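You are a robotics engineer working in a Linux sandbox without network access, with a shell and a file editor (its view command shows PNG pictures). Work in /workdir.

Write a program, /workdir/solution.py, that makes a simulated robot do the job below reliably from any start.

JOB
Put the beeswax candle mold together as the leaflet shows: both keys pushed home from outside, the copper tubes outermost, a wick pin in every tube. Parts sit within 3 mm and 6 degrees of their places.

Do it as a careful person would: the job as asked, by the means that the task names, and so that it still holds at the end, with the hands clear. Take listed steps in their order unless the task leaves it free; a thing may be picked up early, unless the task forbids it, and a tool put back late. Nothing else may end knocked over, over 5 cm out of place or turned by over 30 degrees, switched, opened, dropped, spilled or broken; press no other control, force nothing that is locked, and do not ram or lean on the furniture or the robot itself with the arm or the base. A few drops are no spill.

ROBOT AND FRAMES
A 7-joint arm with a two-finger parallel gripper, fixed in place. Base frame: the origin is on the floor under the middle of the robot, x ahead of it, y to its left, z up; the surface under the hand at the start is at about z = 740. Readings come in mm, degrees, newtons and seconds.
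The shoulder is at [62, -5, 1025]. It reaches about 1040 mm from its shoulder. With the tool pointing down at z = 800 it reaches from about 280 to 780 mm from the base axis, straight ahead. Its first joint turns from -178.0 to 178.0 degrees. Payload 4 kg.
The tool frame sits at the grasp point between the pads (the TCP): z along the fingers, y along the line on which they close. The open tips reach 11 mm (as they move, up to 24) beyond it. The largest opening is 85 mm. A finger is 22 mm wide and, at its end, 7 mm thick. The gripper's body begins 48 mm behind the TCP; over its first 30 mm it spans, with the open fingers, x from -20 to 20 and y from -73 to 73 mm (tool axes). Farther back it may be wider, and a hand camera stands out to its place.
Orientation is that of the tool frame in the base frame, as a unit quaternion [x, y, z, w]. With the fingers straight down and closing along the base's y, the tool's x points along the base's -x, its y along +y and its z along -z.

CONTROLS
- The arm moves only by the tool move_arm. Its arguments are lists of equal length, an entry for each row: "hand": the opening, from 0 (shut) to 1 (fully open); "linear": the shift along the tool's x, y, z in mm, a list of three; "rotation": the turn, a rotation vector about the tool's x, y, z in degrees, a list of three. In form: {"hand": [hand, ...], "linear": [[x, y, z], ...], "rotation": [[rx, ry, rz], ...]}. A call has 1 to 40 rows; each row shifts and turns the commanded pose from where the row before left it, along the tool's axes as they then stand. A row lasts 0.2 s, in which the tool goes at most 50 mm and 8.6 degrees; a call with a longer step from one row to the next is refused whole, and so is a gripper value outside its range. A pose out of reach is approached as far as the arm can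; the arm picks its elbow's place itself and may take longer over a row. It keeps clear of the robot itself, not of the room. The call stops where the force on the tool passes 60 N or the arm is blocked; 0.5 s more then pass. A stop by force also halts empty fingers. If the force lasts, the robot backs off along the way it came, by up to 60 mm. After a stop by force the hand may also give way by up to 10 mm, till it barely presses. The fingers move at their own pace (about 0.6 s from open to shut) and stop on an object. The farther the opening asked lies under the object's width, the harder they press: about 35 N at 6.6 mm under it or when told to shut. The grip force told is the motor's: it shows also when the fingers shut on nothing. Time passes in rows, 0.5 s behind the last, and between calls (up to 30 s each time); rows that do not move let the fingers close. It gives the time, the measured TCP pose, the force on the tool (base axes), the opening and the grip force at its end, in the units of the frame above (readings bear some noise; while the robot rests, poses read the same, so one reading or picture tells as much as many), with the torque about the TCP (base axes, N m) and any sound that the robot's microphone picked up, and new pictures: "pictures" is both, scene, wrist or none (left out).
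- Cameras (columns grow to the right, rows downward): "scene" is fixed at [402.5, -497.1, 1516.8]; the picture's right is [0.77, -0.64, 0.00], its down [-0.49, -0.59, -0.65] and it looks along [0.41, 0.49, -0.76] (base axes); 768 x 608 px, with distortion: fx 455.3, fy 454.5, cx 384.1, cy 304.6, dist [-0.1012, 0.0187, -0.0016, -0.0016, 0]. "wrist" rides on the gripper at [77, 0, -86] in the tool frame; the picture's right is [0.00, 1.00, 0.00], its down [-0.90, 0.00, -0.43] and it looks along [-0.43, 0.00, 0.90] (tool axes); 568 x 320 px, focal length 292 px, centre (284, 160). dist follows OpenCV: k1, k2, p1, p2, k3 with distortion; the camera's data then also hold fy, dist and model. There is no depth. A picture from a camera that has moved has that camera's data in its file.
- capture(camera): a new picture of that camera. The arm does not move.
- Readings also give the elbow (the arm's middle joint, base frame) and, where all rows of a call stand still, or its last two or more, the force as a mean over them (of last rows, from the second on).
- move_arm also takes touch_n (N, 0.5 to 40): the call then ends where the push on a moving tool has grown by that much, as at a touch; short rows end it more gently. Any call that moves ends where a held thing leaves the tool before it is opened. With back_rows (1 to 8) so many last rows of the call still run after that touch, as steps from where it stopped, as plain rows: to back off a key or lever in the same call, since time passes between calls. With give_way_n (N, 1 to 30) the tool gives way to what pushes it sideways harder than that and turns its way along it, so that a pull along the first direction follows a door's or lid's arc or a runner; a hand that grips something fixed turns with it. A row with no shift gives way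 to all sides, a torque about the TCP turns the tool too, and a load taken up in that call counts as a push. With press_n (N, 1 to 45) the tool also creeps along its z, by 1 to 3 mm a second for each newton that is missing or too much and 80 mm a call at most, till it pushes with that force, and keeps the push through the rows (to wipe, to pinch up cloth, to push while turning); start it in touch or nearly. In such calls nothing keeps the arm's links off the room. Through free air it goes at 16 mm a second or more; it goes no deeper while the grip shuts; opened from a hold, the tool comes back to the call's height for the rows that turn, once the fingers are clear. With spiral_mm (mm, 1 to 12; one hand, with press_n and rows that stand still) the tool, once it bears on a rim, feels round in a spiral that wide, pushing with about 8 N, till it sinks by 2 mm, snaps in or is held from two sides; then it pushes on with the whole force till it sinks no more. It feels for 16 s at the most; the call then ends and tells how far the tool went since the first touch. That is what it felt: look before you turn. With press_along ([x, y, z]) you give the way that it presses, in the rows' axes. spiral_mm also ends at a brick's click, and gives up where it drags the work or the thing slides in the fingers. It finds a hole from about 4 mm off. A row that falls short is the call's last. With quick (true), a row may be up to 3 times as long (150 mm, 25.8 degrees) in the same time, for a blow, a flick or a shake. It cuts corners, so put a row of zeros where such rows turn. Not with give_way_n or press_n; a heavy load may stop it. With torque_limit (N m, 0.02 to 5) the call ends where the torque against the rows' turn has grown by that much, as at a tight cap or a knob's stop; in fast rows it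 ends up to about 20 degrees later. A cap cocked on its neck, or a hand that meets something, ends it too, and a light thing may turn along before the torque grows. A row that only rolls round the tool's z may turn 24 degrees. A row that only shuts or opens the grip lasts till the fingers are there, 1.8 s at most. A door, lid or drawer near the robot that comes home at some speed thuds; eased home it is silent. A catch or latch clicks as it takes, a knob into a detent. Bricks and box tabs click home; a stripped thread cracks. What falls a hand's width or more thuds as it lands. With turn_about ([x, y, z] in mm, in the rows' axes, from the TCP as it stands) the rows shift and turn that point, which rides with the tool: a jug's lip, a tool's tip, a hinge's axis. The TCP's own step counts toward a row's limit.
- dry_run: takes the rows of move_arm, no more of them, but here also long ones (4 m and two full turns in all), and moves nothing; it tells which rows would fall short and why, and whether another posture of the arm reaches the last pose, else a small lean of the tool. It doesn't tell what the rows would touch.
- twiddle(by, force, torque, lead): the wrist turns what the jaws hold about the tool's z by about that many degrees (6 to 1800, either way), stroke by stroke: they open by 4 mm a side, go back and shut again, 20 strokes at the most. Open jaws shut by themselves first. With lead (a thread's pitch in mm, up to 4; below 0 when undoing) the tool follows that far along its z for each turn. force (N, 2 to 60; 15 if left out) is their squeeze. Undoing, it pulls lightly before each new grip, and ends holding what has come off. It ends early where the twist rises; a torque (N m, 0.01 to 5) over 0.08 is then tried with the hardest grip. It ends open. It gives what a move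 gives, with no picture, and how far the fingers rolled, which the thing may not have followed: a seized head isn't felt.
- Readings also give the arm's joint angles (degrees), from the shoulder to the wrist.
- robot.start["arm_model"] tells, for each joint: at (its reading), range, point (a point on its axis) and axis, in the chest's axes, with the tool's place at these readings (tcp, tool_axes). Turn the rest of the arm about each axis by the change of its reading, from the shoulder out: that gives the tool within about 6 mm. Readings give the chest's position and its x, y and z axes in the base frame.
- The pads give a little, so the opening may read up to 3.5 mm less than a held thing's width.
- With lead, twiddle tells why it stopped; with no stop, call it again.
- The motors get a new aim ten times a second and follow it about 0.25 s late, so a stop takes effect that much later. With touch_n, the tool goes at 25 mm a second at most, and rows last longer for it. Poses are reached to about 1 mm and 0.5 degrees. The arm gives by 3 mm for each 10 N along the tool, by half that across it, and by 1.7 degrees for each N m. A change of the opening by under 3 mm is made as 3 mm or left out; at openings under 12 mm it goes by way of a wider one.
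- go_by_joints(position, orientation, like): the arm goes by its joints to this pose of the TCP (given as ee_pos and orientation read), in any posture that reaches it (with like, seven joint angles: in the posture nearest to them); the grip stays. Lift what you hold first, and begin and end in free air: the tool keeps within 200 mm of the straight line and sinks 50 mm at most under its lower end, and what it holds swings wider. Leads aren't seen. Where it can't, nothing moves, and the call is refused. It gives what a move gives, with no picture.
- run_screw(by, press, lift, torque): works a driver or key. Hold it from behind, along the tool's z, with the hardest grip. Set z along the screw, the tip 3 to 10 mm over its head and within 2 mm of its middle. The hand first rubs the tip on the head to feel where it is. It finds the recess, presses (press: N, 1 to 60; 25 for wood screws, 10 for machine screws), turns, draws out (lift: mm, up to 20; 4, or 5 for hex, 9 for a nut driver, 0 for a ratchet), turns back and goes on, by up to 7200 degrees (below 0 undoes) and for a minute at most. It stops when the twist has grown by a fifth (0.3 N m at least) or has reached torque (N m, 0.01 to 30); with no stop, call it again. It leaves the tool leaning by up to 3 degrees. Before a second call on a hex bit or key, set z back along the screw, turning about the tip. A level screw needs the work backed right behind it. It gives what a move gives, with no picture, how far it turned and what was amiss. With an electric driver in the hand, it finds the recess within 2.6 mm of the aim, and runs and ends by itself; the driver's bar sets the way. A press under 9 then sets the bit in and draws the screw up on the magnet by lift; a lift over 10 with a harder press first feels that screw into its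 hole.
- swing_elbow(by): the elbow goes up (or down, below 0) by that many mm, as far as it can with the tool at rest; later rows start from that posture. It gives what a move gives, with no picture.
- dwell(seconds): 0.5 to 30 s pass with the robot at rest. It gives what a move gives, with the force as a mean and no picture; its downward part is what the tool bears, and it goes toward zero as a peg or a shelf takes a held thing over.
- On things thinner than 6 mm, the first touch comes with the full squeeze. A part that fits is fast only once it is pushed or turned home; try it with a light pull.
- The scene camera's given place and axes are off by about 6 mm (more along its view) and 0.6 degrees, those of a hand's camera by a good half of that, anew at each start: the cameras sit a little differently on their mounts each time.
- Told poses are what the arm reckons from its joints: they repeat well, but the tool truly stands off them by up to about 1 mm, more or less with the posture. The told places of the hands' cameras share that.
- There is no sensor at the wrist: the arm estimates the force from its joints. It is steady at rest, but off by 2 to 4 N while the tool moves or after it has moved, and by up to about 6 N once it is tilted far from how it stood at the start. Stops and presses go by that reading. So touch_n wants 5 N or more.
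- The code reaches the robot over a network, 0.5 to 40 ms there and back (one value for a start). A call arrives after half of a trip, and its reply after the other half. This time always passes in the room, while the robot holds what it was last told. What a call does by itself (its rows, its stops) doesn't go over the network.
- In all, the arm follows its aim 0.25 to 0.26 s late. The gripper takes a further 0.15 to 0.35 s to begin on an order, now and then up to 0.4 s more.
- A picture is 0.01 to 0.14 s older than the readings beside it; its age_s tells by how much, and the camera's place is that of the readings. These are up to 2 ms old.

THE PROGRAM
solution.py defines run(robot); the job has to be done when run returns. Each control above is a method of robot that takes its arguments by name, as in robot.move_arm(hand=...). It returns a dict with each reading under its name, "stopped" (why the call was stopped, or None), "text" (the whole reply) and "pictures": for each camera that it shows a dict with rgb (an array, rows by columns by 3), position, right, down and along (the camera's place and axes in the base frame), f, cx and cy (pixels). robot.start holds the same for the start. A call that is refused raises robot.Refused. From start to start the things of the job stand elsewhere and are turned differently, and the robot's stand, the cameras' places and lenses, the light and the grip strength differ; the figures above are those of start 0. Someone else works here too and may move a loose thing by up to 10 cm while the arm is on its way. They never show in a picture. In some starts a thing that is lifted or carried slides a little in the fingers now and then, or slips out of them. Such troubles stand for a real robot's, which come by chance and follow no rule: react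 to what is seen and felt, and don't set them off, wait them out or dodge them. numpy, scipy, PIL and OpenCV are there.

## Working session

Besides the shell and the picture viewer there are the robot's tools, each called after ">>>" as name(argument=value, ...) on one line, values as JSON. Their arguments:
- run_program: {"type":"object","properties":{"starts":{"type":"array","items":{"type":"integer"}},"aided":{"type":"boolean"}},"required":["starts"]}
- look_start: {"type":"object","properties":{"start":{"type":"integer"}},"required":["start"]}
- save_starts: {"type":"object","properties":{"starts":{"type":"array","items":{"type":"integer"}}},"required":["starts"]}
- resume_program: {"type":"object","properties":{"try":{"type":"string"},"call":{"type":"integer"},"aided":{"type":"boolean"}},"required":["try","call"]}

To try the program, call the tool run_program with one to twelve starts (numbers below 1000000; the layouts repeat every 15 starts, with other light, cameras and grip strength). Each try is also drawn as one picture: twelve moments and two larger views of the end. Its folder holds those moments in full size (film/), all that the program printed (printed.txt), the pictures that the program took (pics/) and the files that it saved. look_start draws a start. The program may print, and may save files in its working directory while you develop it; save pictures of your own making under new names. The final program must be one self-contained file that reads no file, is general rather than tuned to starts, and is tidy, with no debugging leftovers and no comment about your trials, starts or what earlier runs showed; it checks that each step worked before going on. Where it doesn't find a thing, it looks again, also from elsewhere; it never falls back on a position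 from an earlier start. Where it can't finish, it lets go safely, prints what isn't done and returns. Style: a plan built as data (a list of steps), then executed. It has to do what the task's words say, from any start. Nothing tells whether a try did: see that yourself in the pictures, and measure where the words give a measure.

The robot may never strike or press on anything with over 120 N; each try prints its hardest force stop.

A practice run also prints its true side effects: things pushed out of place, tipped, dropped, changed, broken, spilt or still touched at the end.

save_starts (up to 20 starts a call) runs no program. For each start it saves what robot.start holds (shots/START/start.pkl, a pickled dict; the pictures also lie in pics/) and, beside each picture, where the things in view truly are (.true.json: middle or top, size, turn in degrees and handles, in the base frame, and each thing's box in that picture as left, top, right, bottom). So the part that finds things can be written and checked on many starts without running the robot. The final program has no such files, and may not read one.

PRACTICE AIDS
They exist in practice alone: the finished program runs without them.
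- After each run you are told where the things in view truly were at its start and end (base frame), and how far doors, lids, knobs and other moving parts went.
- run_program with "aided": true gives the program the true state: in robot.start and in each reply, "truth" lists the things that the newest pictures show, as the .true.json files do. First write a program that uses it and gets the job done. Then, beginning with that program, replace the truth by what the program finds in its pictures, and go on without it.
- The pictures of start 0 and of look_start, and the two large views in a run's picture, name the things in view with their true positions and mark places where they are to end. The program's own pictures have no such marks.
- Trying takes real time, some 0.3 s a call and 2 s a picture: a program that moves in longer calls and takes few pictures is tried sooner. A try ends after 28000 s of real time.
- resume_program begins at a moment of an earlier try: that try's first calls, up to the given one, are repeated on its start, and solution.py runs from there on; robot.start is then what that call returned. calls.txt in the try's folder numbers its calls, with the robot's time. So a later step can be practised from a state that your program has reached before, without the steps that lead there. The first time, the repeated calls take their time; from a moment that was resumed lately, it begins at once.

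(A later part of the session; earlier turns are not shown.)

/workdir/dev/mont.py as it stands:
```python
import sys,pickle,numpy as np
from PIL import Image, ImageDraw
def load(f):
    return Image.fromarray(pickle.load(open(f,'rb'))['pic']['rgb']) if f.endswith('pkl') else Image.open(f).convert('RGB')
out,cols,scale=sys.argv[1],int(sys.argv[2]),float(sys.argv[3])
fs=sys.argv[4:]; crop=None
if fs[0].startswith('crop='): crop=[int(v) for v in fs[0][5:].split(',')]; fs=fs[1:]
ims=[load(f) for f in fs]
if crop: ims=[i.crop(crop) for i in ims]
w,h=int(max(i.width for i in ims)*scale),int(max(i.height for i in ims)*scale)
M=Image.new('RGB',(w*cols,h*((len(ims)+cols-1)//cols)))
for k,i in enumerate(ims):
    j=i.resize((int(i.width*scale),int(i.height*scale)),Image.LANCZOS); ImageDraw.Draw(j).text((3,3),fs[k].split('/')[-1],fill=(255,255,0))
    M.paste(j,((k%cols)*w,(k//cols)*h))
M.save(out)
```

```bash
cd /workdir; sed -n '/wick pin 1/,/wick pin 6/p' runs/016_start47/log.txt | grep -v "  study\|  mold" | cut -c1-150 | head -150
```

```text
[252   792 1082] ===== wick pin 1
[254   797 1090] locate pin [576.8 -63.1 804.8] up [  1.  -4. 100.] moved 2.2 q 0.59
[254   797 1090] pick pin cost 0.2 at (0, 0, 45) w14.8 tilt 2 open 35 room 42 to base [595.7 270.  834.5]
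[259   810 1107]   hold [17, 22, 25, 18, 25] [-9.4  0.1 -0.7] [  0.  -12.7   0. ] w 14.7
[259   810 1107] put cost 0.6 tilt 13 open 35 early 0 room 45 on base
[260   816 1117]   hold [27, 19, 8, 13, 19] [-0.1 -0.3  0. ] [0.2 0.3 0.1] w 14.7
[261   818 1122]    reply stopped in row 5: the force on the tool changed by as much as was asked; the commanded pose now lies on the row's line, as f
[261   818 1122]   insert short 82.1 F [ 0.  -2.3  3.3] [ 18.    0.3 -80.1] [ 0.2 -0.3 -0.2]
[262   819 1126]   hold [25, 21, 8, 21, 15] [ 0.1 -0.   0. ] [0.1 0.2 0. ] w 14.7
[263   820 1131]    reply stopped in row 5: the force on the tool changed by as much as was asked; the commanded pose now lies on the row's line, as f
[263   820 1131]   insert short 81.7 F [-1.1 -0.5  3. ] [ 16.8   0.5 -79.9] [-0.1  0.2  0.1]
[264   822 1134]   hold [29, 24, 26, 13, 24] [-0.1 -0.2  0. ] [0.2 0.3 0. ] w 14.7
[265   824 1138]    reply stopped in row 6: the force on the tool changed by as much as was asked; the commanded pose now lies on the row's line, as f
[265   824 1138]   insert short 79.9 F [-0.5  0.   1. ] [ 16.4   0.8 -78.2] [-0.3  0.   0.1]
[266   825 1140]   hold [26, 25, -1, 25, 4] [0.1 0.2 0. ] [-0.1  0.3 -0. ] w 14.7
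[267   827 1144]    reply stopped in row 6: the force on the tool changed by as much as was asked; the commanded pose now lies on the row's line, as f
[267   827 1144]   insert short 79.9 F [-0.3 -0.5  1.1] [ 16.4   0.2 -78.2] [ 0.2 -0.   0.2]
[268   828 1147]   hold [30, 28, 28, 15, 18] [ 0.1 -0.2  0. ] [0.1 0.3 0. ] w 14.7
[269   830 1152]    reply stopped in row 7: the force on the tool changed by as much as was asked; the commanded pose now lies on the row's line, as f
[269   830 1152]   insert short 73.0 F [-0.2 -0.9  1.1] [ 14.7   2.1 -71.5] [ 0.1 -0.2 -0.4]
[270   832 1156]   hold [25, 23, 8, 12, 9] [ 0.3 -0.1  0. ] [0.1 0.3 0. ] w 14.7
[271   834 1162]    reply stopped in row 7: the force on the tool changed by as much as was asked; the commanded pose now lies on the row's line, as f
[271   834 1162]   insert short 72.7 F [-1.8 -0.7 -0.6] [ 13.8  -0.9 -71.4] [0.3 0.  0.2]
[272   836 1165] PRINT wick pin 1: the pin does not go in
[273   837 1168] put cost 0.5 tilt 11 open 35 early 0 room 46 on base
[274   839 1171]   hold [22, 20, 4, 7, 3] [0.3 0.  0. ] [-0.   0.3 -0. ] w 14.7
[275   841 1177]    reply stopped in row 7: the force on the tool changed by as much as was asked; the commanded pose now lies on the row's line, as f
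[275   841 1177]   insert short 72.8 F [-2.3 -0.8  0.6] [ 14.7   0.8 -71.3] [ 0.  -0.1 -0.1]
[276   842 1180]   hold [23, 24, 20, 19, 28] [-1.7  0.2 -0.5] [-0. -2. -0.] w 14.7
[277   844 1184]   hold [25, 27, 9, 13, 18] [ 2.6 -0.1  0.4] [0.1 3.5 0. ] w 14.7
[278   846 1187]   hold [22, 21, 10, 12, 11] [ 0.3 -0.   0. ] [0.1 0.3 0. ] w 14.7
[279   848 1193]    reply stopped in row 7: the force on the tool changed by as much as was asked; the commanded pose now lies on the row's line, as f
[279   848 1193]   insert short 73.4 F [-1.6 -0.5  1.6] [ 11.6   1.2 -72.5] [-0.   0.2 -0.1]
[280   850 1196]   hold [19, 19, 12, -3, 16] [0.2 0.2 0.2] [-0.   0.4 -0. ] w 14.7
[281   852 1204]    reply stopped in row 7: the force on the tool changed by as much as was asked; the commanded pose now lies on the row's line, as f
[281   852 1204]   insert short 73.0 F [-1.3 -1.6  0.2] [ 10.    0.1 -72.3] [ 0.2 -0.2  0.3]
[282   853 1209]   hold [21, 24, 9, 12, 3] [-0.1 -0.1 -0. ] [0.1 0.  0. ] w 14.7
[283   855 1215]    reply stopped in row 7: the force on the tool changed by as much as was asked; the commanded pose now lies on the row's line, as f
[283   855 1215]   insert short 72.9 F [-2.8 -0.7  1.5] [ 11.7   1.1 -72. ] [-0.1 -0.1  0.2]
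[284   857 1218]   hold [27, 24, 8, 24, 8] [-0.1 -0.  -0. ] [-0.  0.  0.] w 14.7
[285   859 1222]    reply stopped in row 7: the force on the tool changed by as much as was asked; the commanded pose now lies on the row's line, as f
[285   859 1222]   insert short 72.9 F [-3.  -1.2  1.6] [ 10.3   2.  -72.2] [-0.1 -0.  -0.3]
[286   861 1226]   hold [29, 24, 24, 29, 12] [-0.3  0.  -0.2] [-0.  -0.5  0. ] w 14.7
[287   863 1231]    reply stopped in row 7: the force on the tool changed by as much as was asked; the commanded pose now lies on the row's line, as f
[287   863 1231]   insert short 72.6 F [-0.9 -0.7 -0.4] [ 11.6  -0.7 -71.7] [ 0.2  0.  -0.2]
[288   864 1234] PRINT wick pin 1: the pin does not go in
[289   866 1237] SET ASIDE
[289   866 1237] put cost 0.2 tilt 9 open 35 early 0 room 26 on rack
[290   870 1246]   hold [38, 36, 34, 33, 27] [0.3 0.  0. ] [-0.   0.3 -0. ] w 14.7
[291   872 1249]    reply stopped in row 4: the force on the tool changed by as much as was asked; the commanded pose now lies on the row's line, as f
[291   872 1249]   insert short 49.5 F [-2.2  0.   0.1] [  7.5  -0.3 -49. ] [-0.  -0.  -0.3]
[292   873 1253]   hold [36, 34, 34, 28, 35] [ 0.1 -0.   0. ] [-0.   0.1  0. ] w 14.7
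[293   874 1255]    reply stopped in row 4: the force on the tool changed by as much as was asked; the commanded pose now lies on the row's line, as f
[293   874 1255]   insert short 49.3 F [-1.1 -0.4  1.6] [  7.8   0.8 -48.7] [ 0.2 -0.1  0.3]
[294   876 1258]   hold [35, 34, 29, 33, 35] [-1.1 -0.1 -0. ] [-0.  -1.8 -0. ] w 14.7
[295   878 1261]   hold [39, 35, 35, 27, 38] [0.  0.1 0. ] [-0.1  0.1 -0. ] w 14.7
[296   879 1265]    reply stopped in row 5: the force on the tool changed by as much as was asked; the commanded pose now lies on the row's line, as f
[296   879 1265]   insert short 48.9 F [-3.1 -0.9  0.3] [  9.7   0.8 -48. ] [ 0.1 -0.3 -0.2]
[297   881 1268]   hold [36, 32, 40, 20, 32] [-1.6  0.  -0.5] [-0.  -1.9 -0. ] w 14.7
[298   885 1276]   hold [22, 22, 7, 8, 6] [3.2 0.1 0.8] [-0.1  3.3 -0. ] w 14.7
[299   890 1285]   hold [30, 29, 27, 29, 29] [0. 0. 0.] [-0.   0.2  0. ] w 14.7
[300   891 1288]    reply stopped in row 4: the force on the tool changed by as much as was asked; the commanded pose now lies on the row's line, as f
[300   891 1288]   insert short 51.3 F [0.  0.  1.1] [  7.4   0.1 -50.7] [0.3 0.3 0.2]
[301   892 1290]   hold [30, 30, 18, 30, 26] [0.4 0.  0. ] [-0.   0.3  0. ] w 14.7
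[302   894 1293]    reply stopped in row 4: the force on the tool changed by as much as was asked; the commanded pose now lies on the row's line, as f
[302   894 1293]   insert short 51.2 F [-3.5 -0.2 -1.2] [  6.6  -1.  -50.8] [-0.3 -0.1 -0.4]
[303   895 1296]   hold [29, 21, 20, 25, 29] [-1.7  0.   2.2] [ 0.  -0.8  0. ] w 14.7
[304   897 1299]   hold [33, 25, 19, 32, 22] [ 0. -0.  0.] [0.  0.2 0. ] w 14.7
[305   898 1302]    reply stopped in row 4: the force on the tool changed by as much as was asked; the commanded pose now lies on the row's line, as f
[305   898 1302]   insert short 48.5 F [-2.   0.6  0.3] [  7.9   1.5 -47.9] [ 0.3 -0.   0.3]
[308   909 1324]    reply stopped in row 25: the force on the tool changed by as much as was asked; the commanded pose now lies on the row's line, as 
[315   928 1356] PRINT wick pin 1: the pin is not where it was
[319   936 1368] locate pin [ 575.8 -133.4  805.4] up [  2.  -3. 100.] moved 2.2 q 0.56
[319   936 1368] pick pin cost 0.3 at (0, 0, 45) w14.8 tilt 2 open 35 room 46 to base [596.  270.6 834.5]
[324   947 1385]   hold [19, 21, 16, 13, 17] [ 0.4 -0.1  0.7] [ 0.1 -0.3  0. ] w 14.7
[324   947 1385] put cost 0.2 tilt 0 open 35 early 0 room 42 on base
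[325   952 1396]   hold [27, 27, 21, 18, 27] [-0.1  0.   0.5] [-0.1 -0.4  0. ] w 14.7
[326   957 1406]   insert short 0.3 F [-0.7 -0.9  1.4] [-0.2  0.2 -0.3] [-0.1  0.3 -0. ]
[330   964 1417] SEATED pin 0.61 [0.6 0.4 1. ] 1.1 -1.0
[330   964 1417] ===== wick pin 2
[333   973 1432] locate pin [ 575.  -203.4  803.2] up [  3.  -2. 100.] moved 1.9 q 0.57
[333   973 1432] pick pin cost 0.3 at (0, 0, 45) w14.8 tilt 2 open 35 room 48 to base [603.4 239.3 834.5]
[338   987 1454]   hold [26, 26, 23, 21, 26] [-0.3  0.   0.4] [-0.1 -0.6 -0. ] w 14.7
[338   987 1454] put cost 0.1 tilt 1 open 35 early 0 room 43 on base
[339   992 1465]   hold [28, 29, 6, 28, 25] [-0.   0.4  0.1] [-0.1  0.2  0. ] w 14.7
[340   997 1474]   insert short -1.0 F [-1.4  0.9  0.4] [-0.3  0.1  1. ] [ 0.  -0.2 -0. ]
[344  1004 1485] SEATED pin 0.66 [0.2 0.4 1.6] 0.3 0.4
[344  1004 1485] ===== wick pin 3
[346  1010 1493] locate pin [641.2 -67.7 803.3] up [  2.   5. 100.] moved 8.6 q 0.66
[346  1010 1493] pick pin cost 0.3 at (0, 0, 45) w14.8 tilt 3 open 35 room 46 to base [611.  208.1 834.5]
[351  1021 1511]   hold [13, 13, 16, 16, 7] [-9.7 -0.2 -1. ] [  0.1 -12.7   0. ] w 15.3
[351  1021 1511] put cost 0.6 tilt 13 open 35 early 0 room 44 on base
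[352  1027 1521]   hold [28, 31, 11, 22, 31] [1.5 0.1 0.2] [-0.  2.  0.] w 14.7
[353  1028 1524]   hold [32, 32, 28, 32, 18] [-0.1 -0.1 -0. ] [0.1 0.2 0. ] w 14.7
[354  1030 1528]    reply stopped in row 5: the force on the tool changed by as much as was asked; the commanded pose now lies on the row's line, as f
[354  1030 1528]   insert short 87.7 F [-2.   1.7  0.7] [ 15.8  -0.1 -86.2] [-0.1 -0.2 -0.2]
[355  1031 1531]   hold [26, 26, 17, 14, 19] [0.4 0.  0.1] [-0.   0.2 -0. ] w 14.7
[356  1033 1535]    reply stopped in row 4: the force on the tool changed by as much as was asked; the commanded pose now lies on the row's line, as f
[356  1033 1535]   insert short 89.7 F [-2.6  0.1  0.8] [ 16.    0.4 -88.2] [-0.1  0.2 -0.3]
[357  1034 1538]   hold [27, 27, 13, 14, 25] [ 0.6 -0.1 -0.1] [ 0.  1. -0.] w 14.7
[358  1036 1542]   hold [31, 26, 20, 9, 26] [-0.3  0.1 -0. ] [-0.  -0.1  0. ] w 14.7
[359  1038 1550]    reply stopped in row 7: the force on the tool changed by as much as was asked; the commanded pose now lies on the row's line, as f
[359  1038 1550]   insert short 73.8 F [-1.4 -1.8  1.9] [ 10.6  -0.  -73. ] [ 0.2 -0.3  0.2]
[360  1039 1555]   hold [24, 24, 7, 21, 7] [0.1 0.1 0. ] [-0.   0.1  0. ] w 14.7
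[361  1041 1560]    reply stopped in row 5: the force on the tool changed by as much as was asked; the commanded pose now lies on the row's line, as f
[361  1041 1560]   insert short 87.6 F [ 0. -2.  0.] [ 15.4   0.1 -86.2] [ 0.  -0.1  0.2]
[362  1042 1562]   hold [30, 23, 20, 19, 11] [0. 0. 0.] [-0.   0.1  0. ] w 14.7
[363  1044 1567]    reply stopped in row 4: the force on the tool changed by as much as was asked; the commanded pose now lies on the row's line, as f
[363  1044 1567]   insert short 89.7 F [-1.5  0.8  1. ] [ 14.5   1.1 -88.5] [ 0.1 -0.  -0.2]
[364  1045 1570]   hold [24, 23, 17, 4, 19] [0.1 0.2 0. ] [-0.1  0.3 -0. ] w 14.7
[365  1046 1575]    reply stopped in row 5: the force on the tool changed by as much as was asked; the commanded pose now lies on the row's line, as f
[365  1046 1575]   insert short 87.2 F [-2.2 -0.7  0.4] [ 13.9  -0.8 -86.1] [-0.2  0.5 -0.3]
[366  1048 1578] PRINT wick pin 3: the pin does not go in
[367  1049 1581] put cost 0.5 tilt 9 open 35 early 0 room 44 on base
[368  1051 1584]   hold [23, 23, 9, 6, 13] [0.2 0.2 0.2] [-0.   0.8 -0. ] w 14.7
[369  1052 1588]    reply stopped in row 5: the force on the tool changed by as much as was asked; the commanded pose now lies on the row's line, as f
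[369  1052 1588]   insert short 87.1 F [-2.6 -1.3  1.1] [ 11.7  -0.3 -86.3] [-0.1  0.3  0.4]
[370  1053 1590]   hold [23, 21, 9, 21, 1] [-0.1  0.   0. ] [-0.   0.1 -0. ] w 14.7
[371  1055 1595]    reply stopped in row 5: the force on the tool changed by as much as was asked; the commanded pose now lies on the row's line, as f
[371  1055 1595]   insert short 87.1 F [-1.8  0.4  0.5] [ 12.4   0.1 -86.2] [-0.  -0.1  0. ]
[372  1056 1597]   hold [25, 23, 13, 23, 11] [-0.5 -0.  -0.1] [ 0.  -0.5  0. ] w 14.7
[373  1058 1603]    reply stopped in row 5: the force on the tool changed by as much as was asked; the commanded pose now lies on the row's line, as f
[373  1058 1603]   insert short 86.5 F [-3.4 -0.7  2.2] [ 11.5  -0.3 -85.7] [ 0.  -0.4  0. ]
[374  1059 1606]   hold [25, 24, 9, 24, 15] [-0.3 -0.  -0. ] [ 0.1 -0.2  0. ] w 14.7
[375  1061 1610]    reply stopped in row 5: the force on the tool changed by as much as was asked; the commanded pose now lies on the row's line, as f
[375  1061 1610]   insert short 86.0 F [-1.4 -0.3  0.6] [ 13.5  -0.5 -84.9] [-0.1 -0.   0. ]
[376  1062 1613]   hold [21, 19, 9, 1, 11] [0.1 0.1 0. ] [-0.   0.1 -0. ] w 14.7
[377  1065 1630]    reply stopped in row 11: the force on the tool changed by as much as was asked; the commanded pose now lies on the row's line, as 
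[377  1065 1630]   insert short 50.8 F [-1.4 -2.  -0.6] [  8.3   2.2 -50.1] [ 0.1  0.1 -0.5]
[378  1067 1641]   hold [17, 16, 6, 13, 1] [-0.2  0.1 -0. ] [-0.   0.2 -0. ] w 14.7
[379  1069 1649]    reply stopped in row 5: the force on the tool changed by as much as was asked; the commanded pose now lies on the row's line, as f
[379  1069 1649]   insert short 84.7 F [-0.1 -0.1  0.3] [  9.9   1.6 -84.2] [-1.1  0.   0.5]
[380  1070 1656] PRINT wick pin 3: the pin does not go in
[381  1072 1661] SET ASIDE
[381  1072 1661] put cost 0.1 tilt 8 open 35 early 0 room 32 on rack
[382  1076 1671]   hold [27, 26, 18, 29, 14] [-14.5   0.4   4.8] [ -0.1 -17.1  -0. ] w 14.7
[383  1081 1678]   hold [18, 27, 1, 3, 10] [-0.5 -0.4 -0.3] [ 0.1 -0.5  0. ] w 14.7
[384  1084 1683]   insert short -1.0 F [ 0.6 -1.4  1.1] [-0.8  0.1  0.7] [ 0.  -0.2  0.1]
[394  1110 1729] locate pin [ 589.  -227.6  812.8] up [-45.  88. -16.] moved 111.2 q 0.62
[394  1110 1729] pick pin cost 7.6 at (0, 0, 45) w14.8 tilt 39 open 35 room 20 to base [611.1 208.6 834.5]
[399  1120 1748]   hold [31, 29, 23, 29, 20] [ 0.5 -0.2  0.1] [ 0.1 -0.1 -0.1] w 14.7
[399  1120 1748] put cost 4.2 tilt 60 open 35 early 0 room 24 on base
[401  1130 1766]   hold [3, 1, 0, 2, -2] [-0.3 -0.4  0.1] [ 0.1 -0.2 -0.2] w 14.7
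[402  1134 1777]    reply stopped in row 19: the force on the tool changed by as much as was asked; the commanded pose now lies on the row's line, as 
[402  1134 1777]   insert short 2.0 F [-1.2  0.   1.9] [-1.8  0.8 -0.8] [ 0.1 -0.4 -0.3]
[407  1146 1797] SEATED pin 0.61 [ 0.8  1.8 -0.3] 1.3 -1.1
[407  1146 1797] ===== wick pin 4
[409  1152 1807] locate pin [ 643.  -134.1  804.8] up [ -3.  -7. 100.] moved 5.9 q 0.55
[409  1152 1807] pick pin cost 0.3 at (0, 0, 45) w14.8 tilt 5 open 35 room 46 to base [617.9 177.4 834.5]
[414  1163 1823]    reply stopped in row 6: the held thing left the tool; the commanded pose is now the measured one |  F [-1.6 -0.2 -0.6] w 5.7
```

```bash
cd /workdir; tail -n1 runs/016_start47/log.txt runs/016_start59/log.txt; ls -l --time-style=full-iso runs/016_start47/s0*.pkl runs/016_start59/s0*.pkl runs/016_start*/film.png | cut -c35-; R=runs/016_start47; python dev/mont.py v/a.png 4 1 crop=430,140,710,560 $R/o259_hold.jpg $R/o260_hold.jpg $R/o290_hold.jpg $R/o324_hold.jpg $R/o325_hold.jpg $R/o351_hold.jpg $R/o352_hold.jpg $R/o382_hold.jpg
```

```text
==> runs/016_start47/log.txt <==
[1078  3366 6022] PRINT Not done: wick pin 6

==> runs/016_start59/log.txt <==
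[567  1679 2941] PRINT Not done: wick pin 3, wick pin 6
970-01-01 00:00:00.000000000 +0000 runs/016_start47/film.png
026-12-30 22:47:24.949171247 +0000 runs/016_start47/s023_sealingstrip.pkl
026-12-30 22:47:24.948990807 +0000 runs/016_start47/s023_survey.pkl
026-12-30 22:48:39.134555709 +0000 runs/016_start47/s037_end1.pkl
026-12-30 22:49:07.637061105 +0000 runs/016_start47/s050_end2.pkl
026-12-30 22:49:44.614498974 +0000 runs/016_start47/s064_top.pkl
026-12-30 22:50:35.766611300 +0000 runs/016_start47/s078_key1.pkl
026-12-30 22:51:30.168885222 +0000 runs/016_start47/s097_key2.pkl
970-01-01 00:00:00.000000000 +0000 runs/016_start59/film.png
026-12-30 22:47:55.044948803 +0000 runs/016_start59/s022_sealingstrip.pkl
026-12-30 22:47:55.044780063 +0000 runs/016_start59/s022_survey.pkl
026-12-30 22:49:07.318588078 +0000 runs/016_start59/s036_end1.pkl
026-12-30 22:49:46.172711788 +0000 runs/016_start59/s049_end2.pkl
026-12-30 22:50:27.790619376 +0000 runs/016_start59/s063_top.pkl
026-12-30 22:51:35.853246238 +0000 runs/016_start59/s078_key1.pkl
026-12-30 22:52:29.362052800 +0000 runs/016_start59/s098_key2.pkl
```

View /workdir/v/a.png

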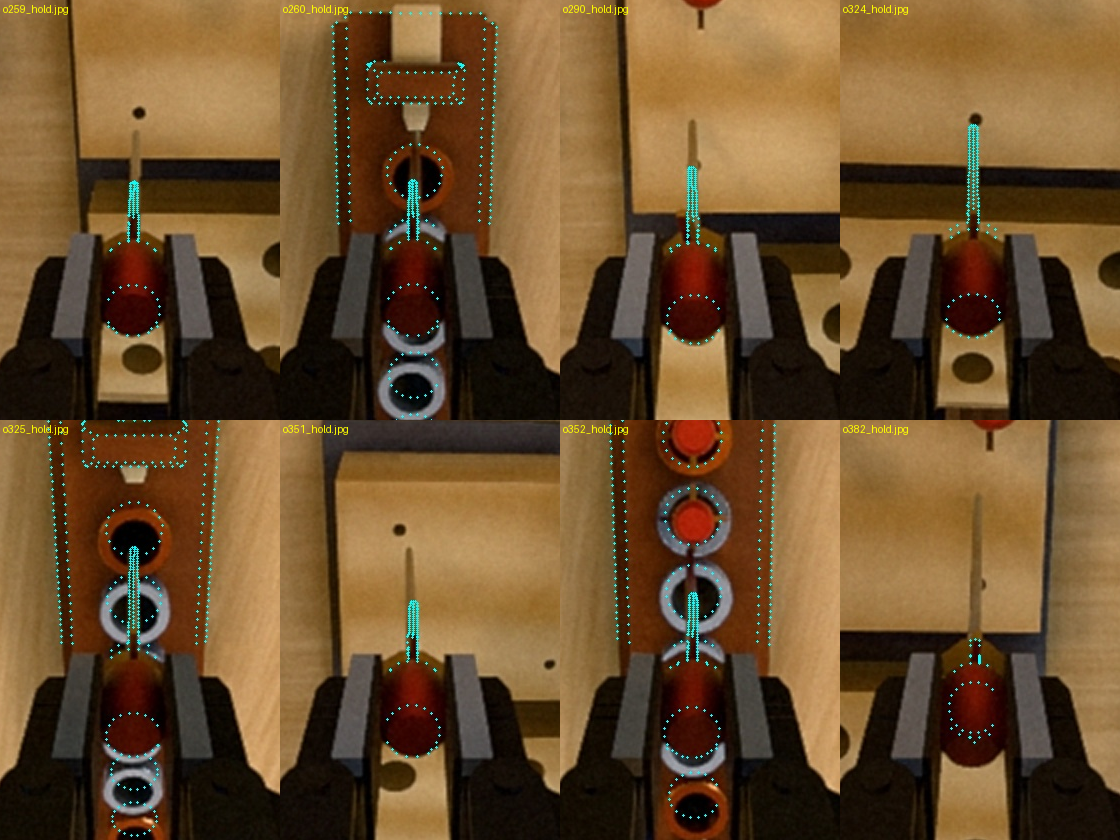

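```bash
cd /workdir; for s in 47 59; do echo "#### $s"; sed '/wick pin 1/,$d' runs/016_start$s/log.txt | grep -v "  study\|  mold\|put cost" | sed 's/; the commanded.*|/ |/; s/ \+/ /g; s/^\[ *\([0-9]*\) [0-9]* \([0-9]*\)\]/\1 \2/' | cut -c1-120 | grep -v "^[0-9]* [0-9]* hold.*\] \[ *-\?0\.[0-9]* *-\?0\.[0-9]* *-\?0\.[0-9]* *\] \[ *-\?0\.[0-9]* *-\?0\.[0-9]* *-\?0\.[0-9]* *\]"; done
```

```text
#### 47
23 115 survey [ 0.5 1.4 -3.1] [ 0. 0.3 -0. ] {}
23 115 ===== sealing strip
25 143 locate strip [575.2 476.9 757.3] up [ 0. -0. 100.] moved 0.6 q 0.78
25 144 pick strip cost 0.9 at (0, 0, 4) w30 tilt 0 open 50 room 23 to base [614.5 192.3 764. ]
30 158 hold [51, 53, 53, 50, 23] [-1.2 0.1 1.7] [ 0. -1.4 -0. ] w 28.8
33 181 insert short -1.1 F [-0.1 1.3 -0.5] [0.2 0.1 1.1] [-0. -0. -0.]
37 190 SEATED strip 0.69 [ 0.6 0.5 -0.8] 1.5 0.1
37 190 ===== end 1
39 195 locate end [530.4 412.9 815.4] up [ 0. 0. 100.] moved 0.5 q 0.74
39 195 pick end cost 0.1 at (0, 0, 48) w14 tilt 0 open 34 room 40 to base [586.6 307.2 813.5]
46 211 insert short 0.2 F [-0.3 -1.6 3.4] [ 0.2 0.1 -0.2] [ 0. 0.2 -0.1]
50 218 SEATED end 0.7 [ 0.1 -0.1 0.2] 0.4 0.2
50 218 ===== end 2
52 223 locate end [630.3 412.7 815.8] up [ 0. -0. 100.] moved 0.7 q 0.75
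52 223 pick end cost 0.8 at (0, 0, 48) w14 tilt 15 open 34 room 47 to base [642.2 77.7 813.5]
60 248 insert short 1.6 F [-2. 0.8 4.3] [-0.3 0.1 -1.8] [-0.2 0.1 0.4]
64 255 SEATED end 0.66 [-0. -0.2 -0.1] 0.4 -0.3
64 255 ===== top
66 262 locate top [500.2 595.7 758.8] up [ 7. 3. 100.] moved 1.1 q 0.9
66 263 pick top cost 0.9 at (0, 0, 0) w56 tilt 10 open 76 room 32 to base [614.8 192.6 845.5]
74 297 insert short -0.2 F [ 0.6 -2.4 3.3] [0.3 0.3 0.3] [-0. -0.1 0.2]
78 306 SEATED top 0.84 [-0.3 0.4 -0.7] 0.4 -0.2
78 306 ===== key 1
80 314 locate key [441.5 335.2 749.6] up [ 1. -1. 100.] moved 1.3 q 0.67
80 314 pick key cost 0.8 at (16.5, 0, 0) w18 tilt 1 open 38 room 24 to base [585.6 312.3 862.7]
85 326 hold [47, 46, 52, 46, 43] [-0. 0.3 1.3] [-0. -2.6 0.1] w 18.0
86 334 hold [57, 58, 58, 52, 57] [ 0.3 -0.5 -0.2] [-0. 1.3 -0.1] w 18.0
87 337 insert short -1.1 F [ 1. -0.2 -0.1] [ 1.2 -0.7 -0.1] [0.1 0.1 0. ]
95 357 squeezed
97 361 SEATED key 0.82 [ 0.1 -0.9 0.4] 0.6 0.0
97 361 ===== key 2
99 366 locate key [456.5 406.6 757.7] up [ -0. 1. 100.] moved 0.7 q 0.86
99 366 pick key cost 0.5 at (16.5, 0, 0) w18 tilt 1 open 38 room 35 to base [643.7 72.6 862.7]
104 375 hold [61, 63, 63, 44, 51] [-0.5 0.2 0.9] [-0. -1. 0.1] w 18.0
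106 386 insert short -1.3 F [ 1.4 -1. 1.2] [1.3 0.2 0.1] [-0.3 0. 0.3]
114 406 squeezed
116 411 SEATED key 0.81 [0.2 0.2 0.1] 0.6 -0.2
116 411 ===== tube 1
118 418 locate copper [ 429.5 -131.2 801.4] up [ -0. 0. 100.] moved 2.1 q 0.73
118 418 pick copper cost 0.4 at (0, 0, 47) w28.4 tilt 0 open 48 room 27 to base [595.9 270.4 812.5]
125 447 insert short 0.3 F [-1.4 0.2 0.2] [ 0. 0.8 -0.3] [-0. 0.2 0.4]
129 458 SEATED copper 0.66 [ 0. -0.5 -0. ] 1.1 0.4
129 458 ===== tube 2
131 465 locate pewter [ 428.6 -200.8 801.9] up [ -0. -0. 100.] moved 0.7 q 0.77
131 465 pick pewter cost 0.4 at (0, 0, 47) w28.4 tilt 0 open 48 room 32 to base [603.3 239. 812.5]
138 492 insert short 0.0 F [ 0.3 -1.5 0.9] [-0.1 -0. -0. ] [-0.2 0. 0.2]
142 502 SEATED pewter 0.75 [ 0.1 -0.3 -0.1] 0.2 -0.7
142 502 ===== tube 3
144 508 locate pewter [ 494.2 -131.3 801.6] up [ -0. -0. 100.] moved 0.4 q 0.8
144 508 pick pewter cost 0.4 at (0, 0, 47) w28.4 tilt 0 open 48 room 35 to base [610.9 207.8 812.5]
151 538 insert short 0.2 F [-0.2 0.1 2.4] [ 0.4 0.4 -0.2] [0.1 0.3 0.1]
155 549 SEATED pewter 0.74 [0.5 0.1 0.3] 0.2 -0.1
155 549 ===== tube 4
157 563 locate pewter [ 730.8 -197.2 750.8] up [ 97. -26. 5.] moved 1.6 q 0.79
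157 566 pick pewter cost 2.7 at (0, 0, 47) w28.4 tilt 18 open 48 room 28 to None [480. 100. 751.7]
165 597 insert short -1.0 F [-0.4 -1.3 -0.6] [-0.2 -0.1 1. ] [ 0.1 -0.3 0.2]
169 609 locate pewter [480.4 97.8 750.8] up [-97. -21. 6.] moved 3.0 q 0.8
169 610 pick pewter cost 9.8 at (0, 0, 47) w28.4 tilt 19 open 48 room 5 to base [618.3 177. 812.5]
174 624 hold [65, 69, 69, 61, 69] [-1.3 0.3 1.7] [-0. -1.2 0. ] w 27.9
176 656 insert short -0.8 F [ 0.9 0. -0.5] [0.7 0.5 0.2] [-0. -0.2 0.1]
180 670 SEATED pewter 0.75 [-0.5 -0.6 0.2] 0.7 0.6
180 670 ===== tube 5
182 685 locate pewter [ 381.3 -159.6 751.5] up [ -5. 100. 6.] moved 1.6 q 0.74
182 720 SHOVE pewter [ 381.3 -159.6 751.5] [ 3.3 -69.9 -0. ] [ 0.1 0.1 -1. ]
188 774 locate pewter [ 383.9 -229.4 751.2] up [ -6. 100. 6.] moved 1.7 q 0.8
188 780 pick pewter cost 1.9 at (0, 0, -26) w19.2 tilt 4 open 39 room 19 to None [480. 100. 751.7]
194 807 reply stopped in row 15: the held thing left the tool | F [-1.8 -2.7 0.6] w 9.9
194 807 PRINT tube 5: the arm stopped on its way: stopped in row 15: the held thing left the tool; the commanded pose is
194 807 PRINT the pewter slipped out of the fingers
201 832 locate pewter [506.2 55.5 750.9] up [-91. 40. 6.] moved 109.4 q 0.81
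201 834 pick pewter cost 7.3 at (0, 0, 47) w28.4 tilt 27 open 48 room 4 to base [625.6 145.3 812.5]
207 854 reply stopped in row 6: the held thing left the tool | F [-2.3 -3.9 -2. ] w 18.0
207 854 PRINT tube 5: the arm stopped on its way: stopped in row 6: the held thing left the tool; the commanded pose is 
207 854 PRINT the pewter slipped out of the fingers
214 879 locate pewter [469.5 17.9 750.8] up [-83. 56. 6.] moved 101.0 q 0.83
214 881 pick pewter cost 7.4 at (0, 0, 47) w28.4 tilt 44 open 48 room 7 to base [625.6 145.3 812.5]
221 926 insert short -0.1 F [-1.4 -0.4 -0.2] [-0.4 0.1 0.6] [-0.2 -0.1 -0.1]
225 940 SEATED pewter 0.75 [-0.4 -0.4 0. ] 0.1 -1.1
225 940 ===== tube 6
227 956 locate copper [ 443.8 -299.3 750.4] up [96. 26. 7.] moved 2.5 q 0.76
227 961 pick copper cost 5.6 at (0, 0, 47) w28.4 tilt 26 open 48 room 23 to rack [ 428.5 -200.9 801.9]
235 1007 hold [44, 59, 62, 35, 29] [-0.6 0.2 2.7] [-0. -2.7 0. ] w 28.8
237 1016 insert short -0.7 F [-1. -4.9 1.2] [0.6 0.3 0.4] [ 0.2 0. -0.3]
241 1030 locate copper [ 429.1 -199.8 801.7] up [ -1. -0. 100.] moved 1.3 q 0.75
241 1030 pick copper cost 0.4 at (0, 0, 47) w28.4 tilt 0 open 48 room 31 to base [633.5 114.2 812.5]
248 1067 insert short 0.3 F [-0.5 -0.7 1.2] [ 0.8 -0.2 -0.3] [0. 0.2 0.1]
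252 1082 SEATED copper 0.71 [ 0.8 -1.4 -0.1] 1.3 -0.1
#### 59
22 146 survey [ 1.5 0.9 12.2] [ 0.4 -0. 0.1] {}
22 146 ===== sealing strip
24 176 locate strip [574.1 475.1 757.6] up [ 0. 1. 100.] moved 1.0 q 0.66
24 176 pick strip cost 0.7 at (0, 0, 4) w30 tilt 0 open 50 room 23 to base [566.5 158.7 764. ]
32 211 insert short -1.2 F [ 1.2 -0.1 -0.4] [-0.4 0.3 1.2] [ 0.1 0.2 -0.1]
36 218 SEATED strip 0.65 [ 0.5 0.7 -0. ] 1.5 0.0
36 218 ===== end 1
38 225 locate end [529. 413.4 815.7] up [ -0. 1. 100.] moved 2.5 q 0.67
38 225 pick end cost 0.3 at (0, 0, 48) w14 tilt 1 open 34 room 40 to base [680.5 189.9 813.5]
45 252 insert short 0.4 F [ 0.5 -1.7 2.4] [ 0.1 -0.1 -0.4] [ 0.1 0.1 -0.1]
49 257 SEATED end 0.62 [ 0.1 -0.1 -0.4] 0.5 -0.2
49 257 ===== end 2
51 265 locate end [629.4 411. 815.5] up [ 0. -1. 100.] moved 1.3 q 0.65
51 265 pick end cost 0.9 at (0, 0, 48) w14 tilt 15 open 34 room 46 to base [452.4 128. 813.5]
59 293 insert short -0.5 F [0.7 0.4 0.7] [-0. 0. 0.5] [ 0.2 0.1 -0.3]
63 299 SEATED end 0.54 [-0.3 -0.6 0.4] 0.4 0.3
63 299 ===== top
65 308 locate top [497.8 570.8 763.3] up [ 0. 1. 100.] moved 0.7 q 0.82
65 308 pick top cost 0.8 at (0, 0, 0) w56 tilt 15 open 76 room 44 to base [566.9 158.4 845.5]
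74 357 insert short 1.1 F [-0.7 -2.1 3.5] [-0.2 0.3 -1.1] [-0. 0.1 -0.1]
78 367 SEATED top 0.8 [0.4 1.2 0. ] 0.9 -0.2
78 367 ===== key 1
80 374 locate key [420.2 474.8 758.1] up [ 1. -1. 100.] moved 1.4 q 0.79
80 374 pick key cost 0.3 at (16.5, 0, 0) w18 tilt 1 open 38 room 42 to base [685.3 190.9 862.7]
88 397 insert short -1.5 F [ 1. 0.3 -0.4] [-1.5 -0. -0.8] [-0.1 0.2 0. ]
96 416 squeezed
98 420 SEATED key 0.77 [ 0.2 -0.8 0.2] 1.2 -0.5
98 420 ===== key 2
100 428 locate key [545.2 331. 750.1] up [ 0. -1. 100.] moved 1.4 q 0.63
100 428 pick key cost 0.5 at (16.5, 0, 0) w18 tilt 0 open 38 room 37 to base [447.2 127.3 862.7]
108 453 insert short 0.2 F [-3. -1.4 4.4] [-0.2 -0. -1.2] [-0. -0.3 -0.3]
116 473 squeezed
118 477 SEATED key 0.76 [-0.5 0.6 0.3] 0.7 -0.6
118 477 ===== tube 1
120 483 locate copper [ 429. -143. 802.5] up [ -1. -1. 100.] moved 1.7 q 0.68
120 483 pick copper cost 0.3 at (0, 0, 47) w28.4 tilt 1 open 48 room 27 to base [644.5 180.2 812.5]
127 511 insert short 0.4 F [ 0.5 -0.5 3.4] [-0.2 -0.1 -0.4] [ 0.3 0.2 -0.2]
131 520 SEATED copper 0.53 [0.7 1.5 0.1] 1.2 0.2
131 520 ===== tube 2
133 527 locate pewter [ 427.5 -214.5 802.4] up [ -0. -0. 100.] moved 1.4 q 0.7
133 528 pick pewter cost 0.3 at (0, 0, 47) w28.4 tilt 0 open 48 room 32 to base [611.9 171.7 812.5]
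140 553 insert short 1.0 F [-0.9 -0.2 4.2] [-1. -0.3 -1. ] [ 0.1 -0.1 -0.1]
144 563 SEATED pewter 0.77 [-0.7 0.3 0.3] 0.3 -2.0
144 563 ===== tube 3
146 569 locate pewter [ 492.7 -214.8 802.2] up [ -0. -0. 100.] moved 3.2 q 0.72
146 569 pick pewter cost 0.3 at (0, 0, 47) w28.4 tilt 0 open 48 room 37 to base [581.4 163.4 812.5]
152 588 hold [60, 65, 65, 65, 56] [ 1.2 -0.3 -0.3] [-0.1 0.4 -0. ] w 28.7
153 597 insert short -2.3 F [-0.2 -0.4 -0.4] [ 0.9 -0.3 2.3] [-0.2 0.3 0.1]
157 609 SEATED pewter 0.71 [-0. 0.4 0.8] 0.3 0.3
157 609 ===== tube 4
159 617 locate pewter [426.1 -14.9 751.9] up [-96. -27. 7.] moved 1.7 q 0.77
159 618 pick pewter cost 9.6 at (0, 0, 47) w28.4 tilt 19 open 48 room 6 to base [550.7 155.1 812.5]
164 631 hold [48, 56, 56, 56, 54] [-1.5 -0.1 0.8] [-0. -0.8 0.1] w 27.5
166 657 insert short -0.5 F [ 0.5 -2.1 -1.1] [ 0.5 -1.3 -0. ] [-0.1 0.3 0.1]
170 670 SEATED pewter 0.64 [0.5 0.1 0.9] 0.4 -2.5
170 670 ===== tube 5
175 695 PRINT tube 5: no place to look from
177 702 PRINT tube 5: no place to look from
179 705 PRINT tube 5: no place to look from
181 708 PRINT tube 5: no place to look from
205 821 survey [ 2.2 0.3 11.9] [ 0.4 -0.2 0.1] {}
207 861 locate pewter [ 536.4 -106.3 760.3] up [ -6. 100. 6.] moved 1.4 q 0.71
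207 904 PRINT tube 5: the pewter cannot be grasped where it is
207 904 ===== tube 6
209 943 locate copper [529.8 -24. 751.4] up [-100. -7. 6.] moved 7.7 q 0.69
209 946 pick copper cost 10.0 at (0, 0, 0) w20.4 tilt 30 open 27 room 8 to rack [ 428.9 -214.4 801.6]
216 993 insert short -0.5 F [-1.3 -1.1 1.6] [-0.7 0.2 -0.2] [0.1 0. 0. ]
221 1010 locate copper [ 428.4 -218.3 801.7] up [ 0. 6. 100.] moved 7.2 q 0.69
221 1010 pick copper cost 0.3 at (0, 0, 47) w28.4 tilt 4 open 48 room 30 to base [489.6 138.9 812.5]
226 1029 hold [40, 47, 15, 25, 2] [-0.6 0.2 -1. ] [-0.1 -0.4 -0. ] w 27.5
229 1054 insert short -2.0 F [ 0.9 -2.3 -0.1] [0.9 0.3 2. ] [-0.3 -0.1 -0. ]
233 1068 SEATED copper 0.53 [1.2 0.7 0.9] 0.6 -0.4
233 1068 ===== tube 5
235 1088 locate pewter [ 536.2 -106.5 759.8] up [ -6. 100. 6.] moved 0.7 q 0.67
235 1124 SHOVE pewter [ 536.2 -106.5 759.8] [-2.4 39.9 0. ] [ 0.2 0. -1. ]
242 1193 locate pewter [532.9 -73.5 757.9] up [ -7. 100. -0.] moved 8.9 q 0.75
242 1196 pick pewter cost 7.0 at (0, 0, 47) w28.4 tilt 15 open 48 room 25 to rack [ 429.2 -214.9 801.6]
249 1239 insert short 0.9 F [ 1.6 -2.2 4.2] [-1. -0.9 0.4] [-0.1 -0.2 -0. ]
253 1251 locate pewter [ 430.9 -213.2 802.2] up [ -0. 1. 100.] moved 2.9 q 0.73
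253 1251 pick pewter cost 0.3 at (0, 0, 47) w28.4 tilt 1 open 48 room 32 to base [520.8 146.8 812.5]
260 1288 insert short -2.0 F [-0.6 -0.3 0.7] [ 0.2 -0.1 2. ] [-0.1 -0.2 -0.1]
264 1300 SEATED pewter 0.62 [0.8 0.4 0.5] 0.3 1.3
```

```bash
cd /workdir; ls; wc -l src/*.py
```

```text
dev
pics
runs
shots
solution.py
src
start0
v
   21 src/00_head.py
  197 src/10_geometry.py
  149 src/20_parts.py
  163 src/30_view.py
  220 src/35_find.py
  125 src/40_arm.py
  112 src/50_plan.py
  199 src/55_grasp.py
  128 src/60_sight.py
  190 src/65_hand.py
  247 src/70_job.py
 1751 total
```

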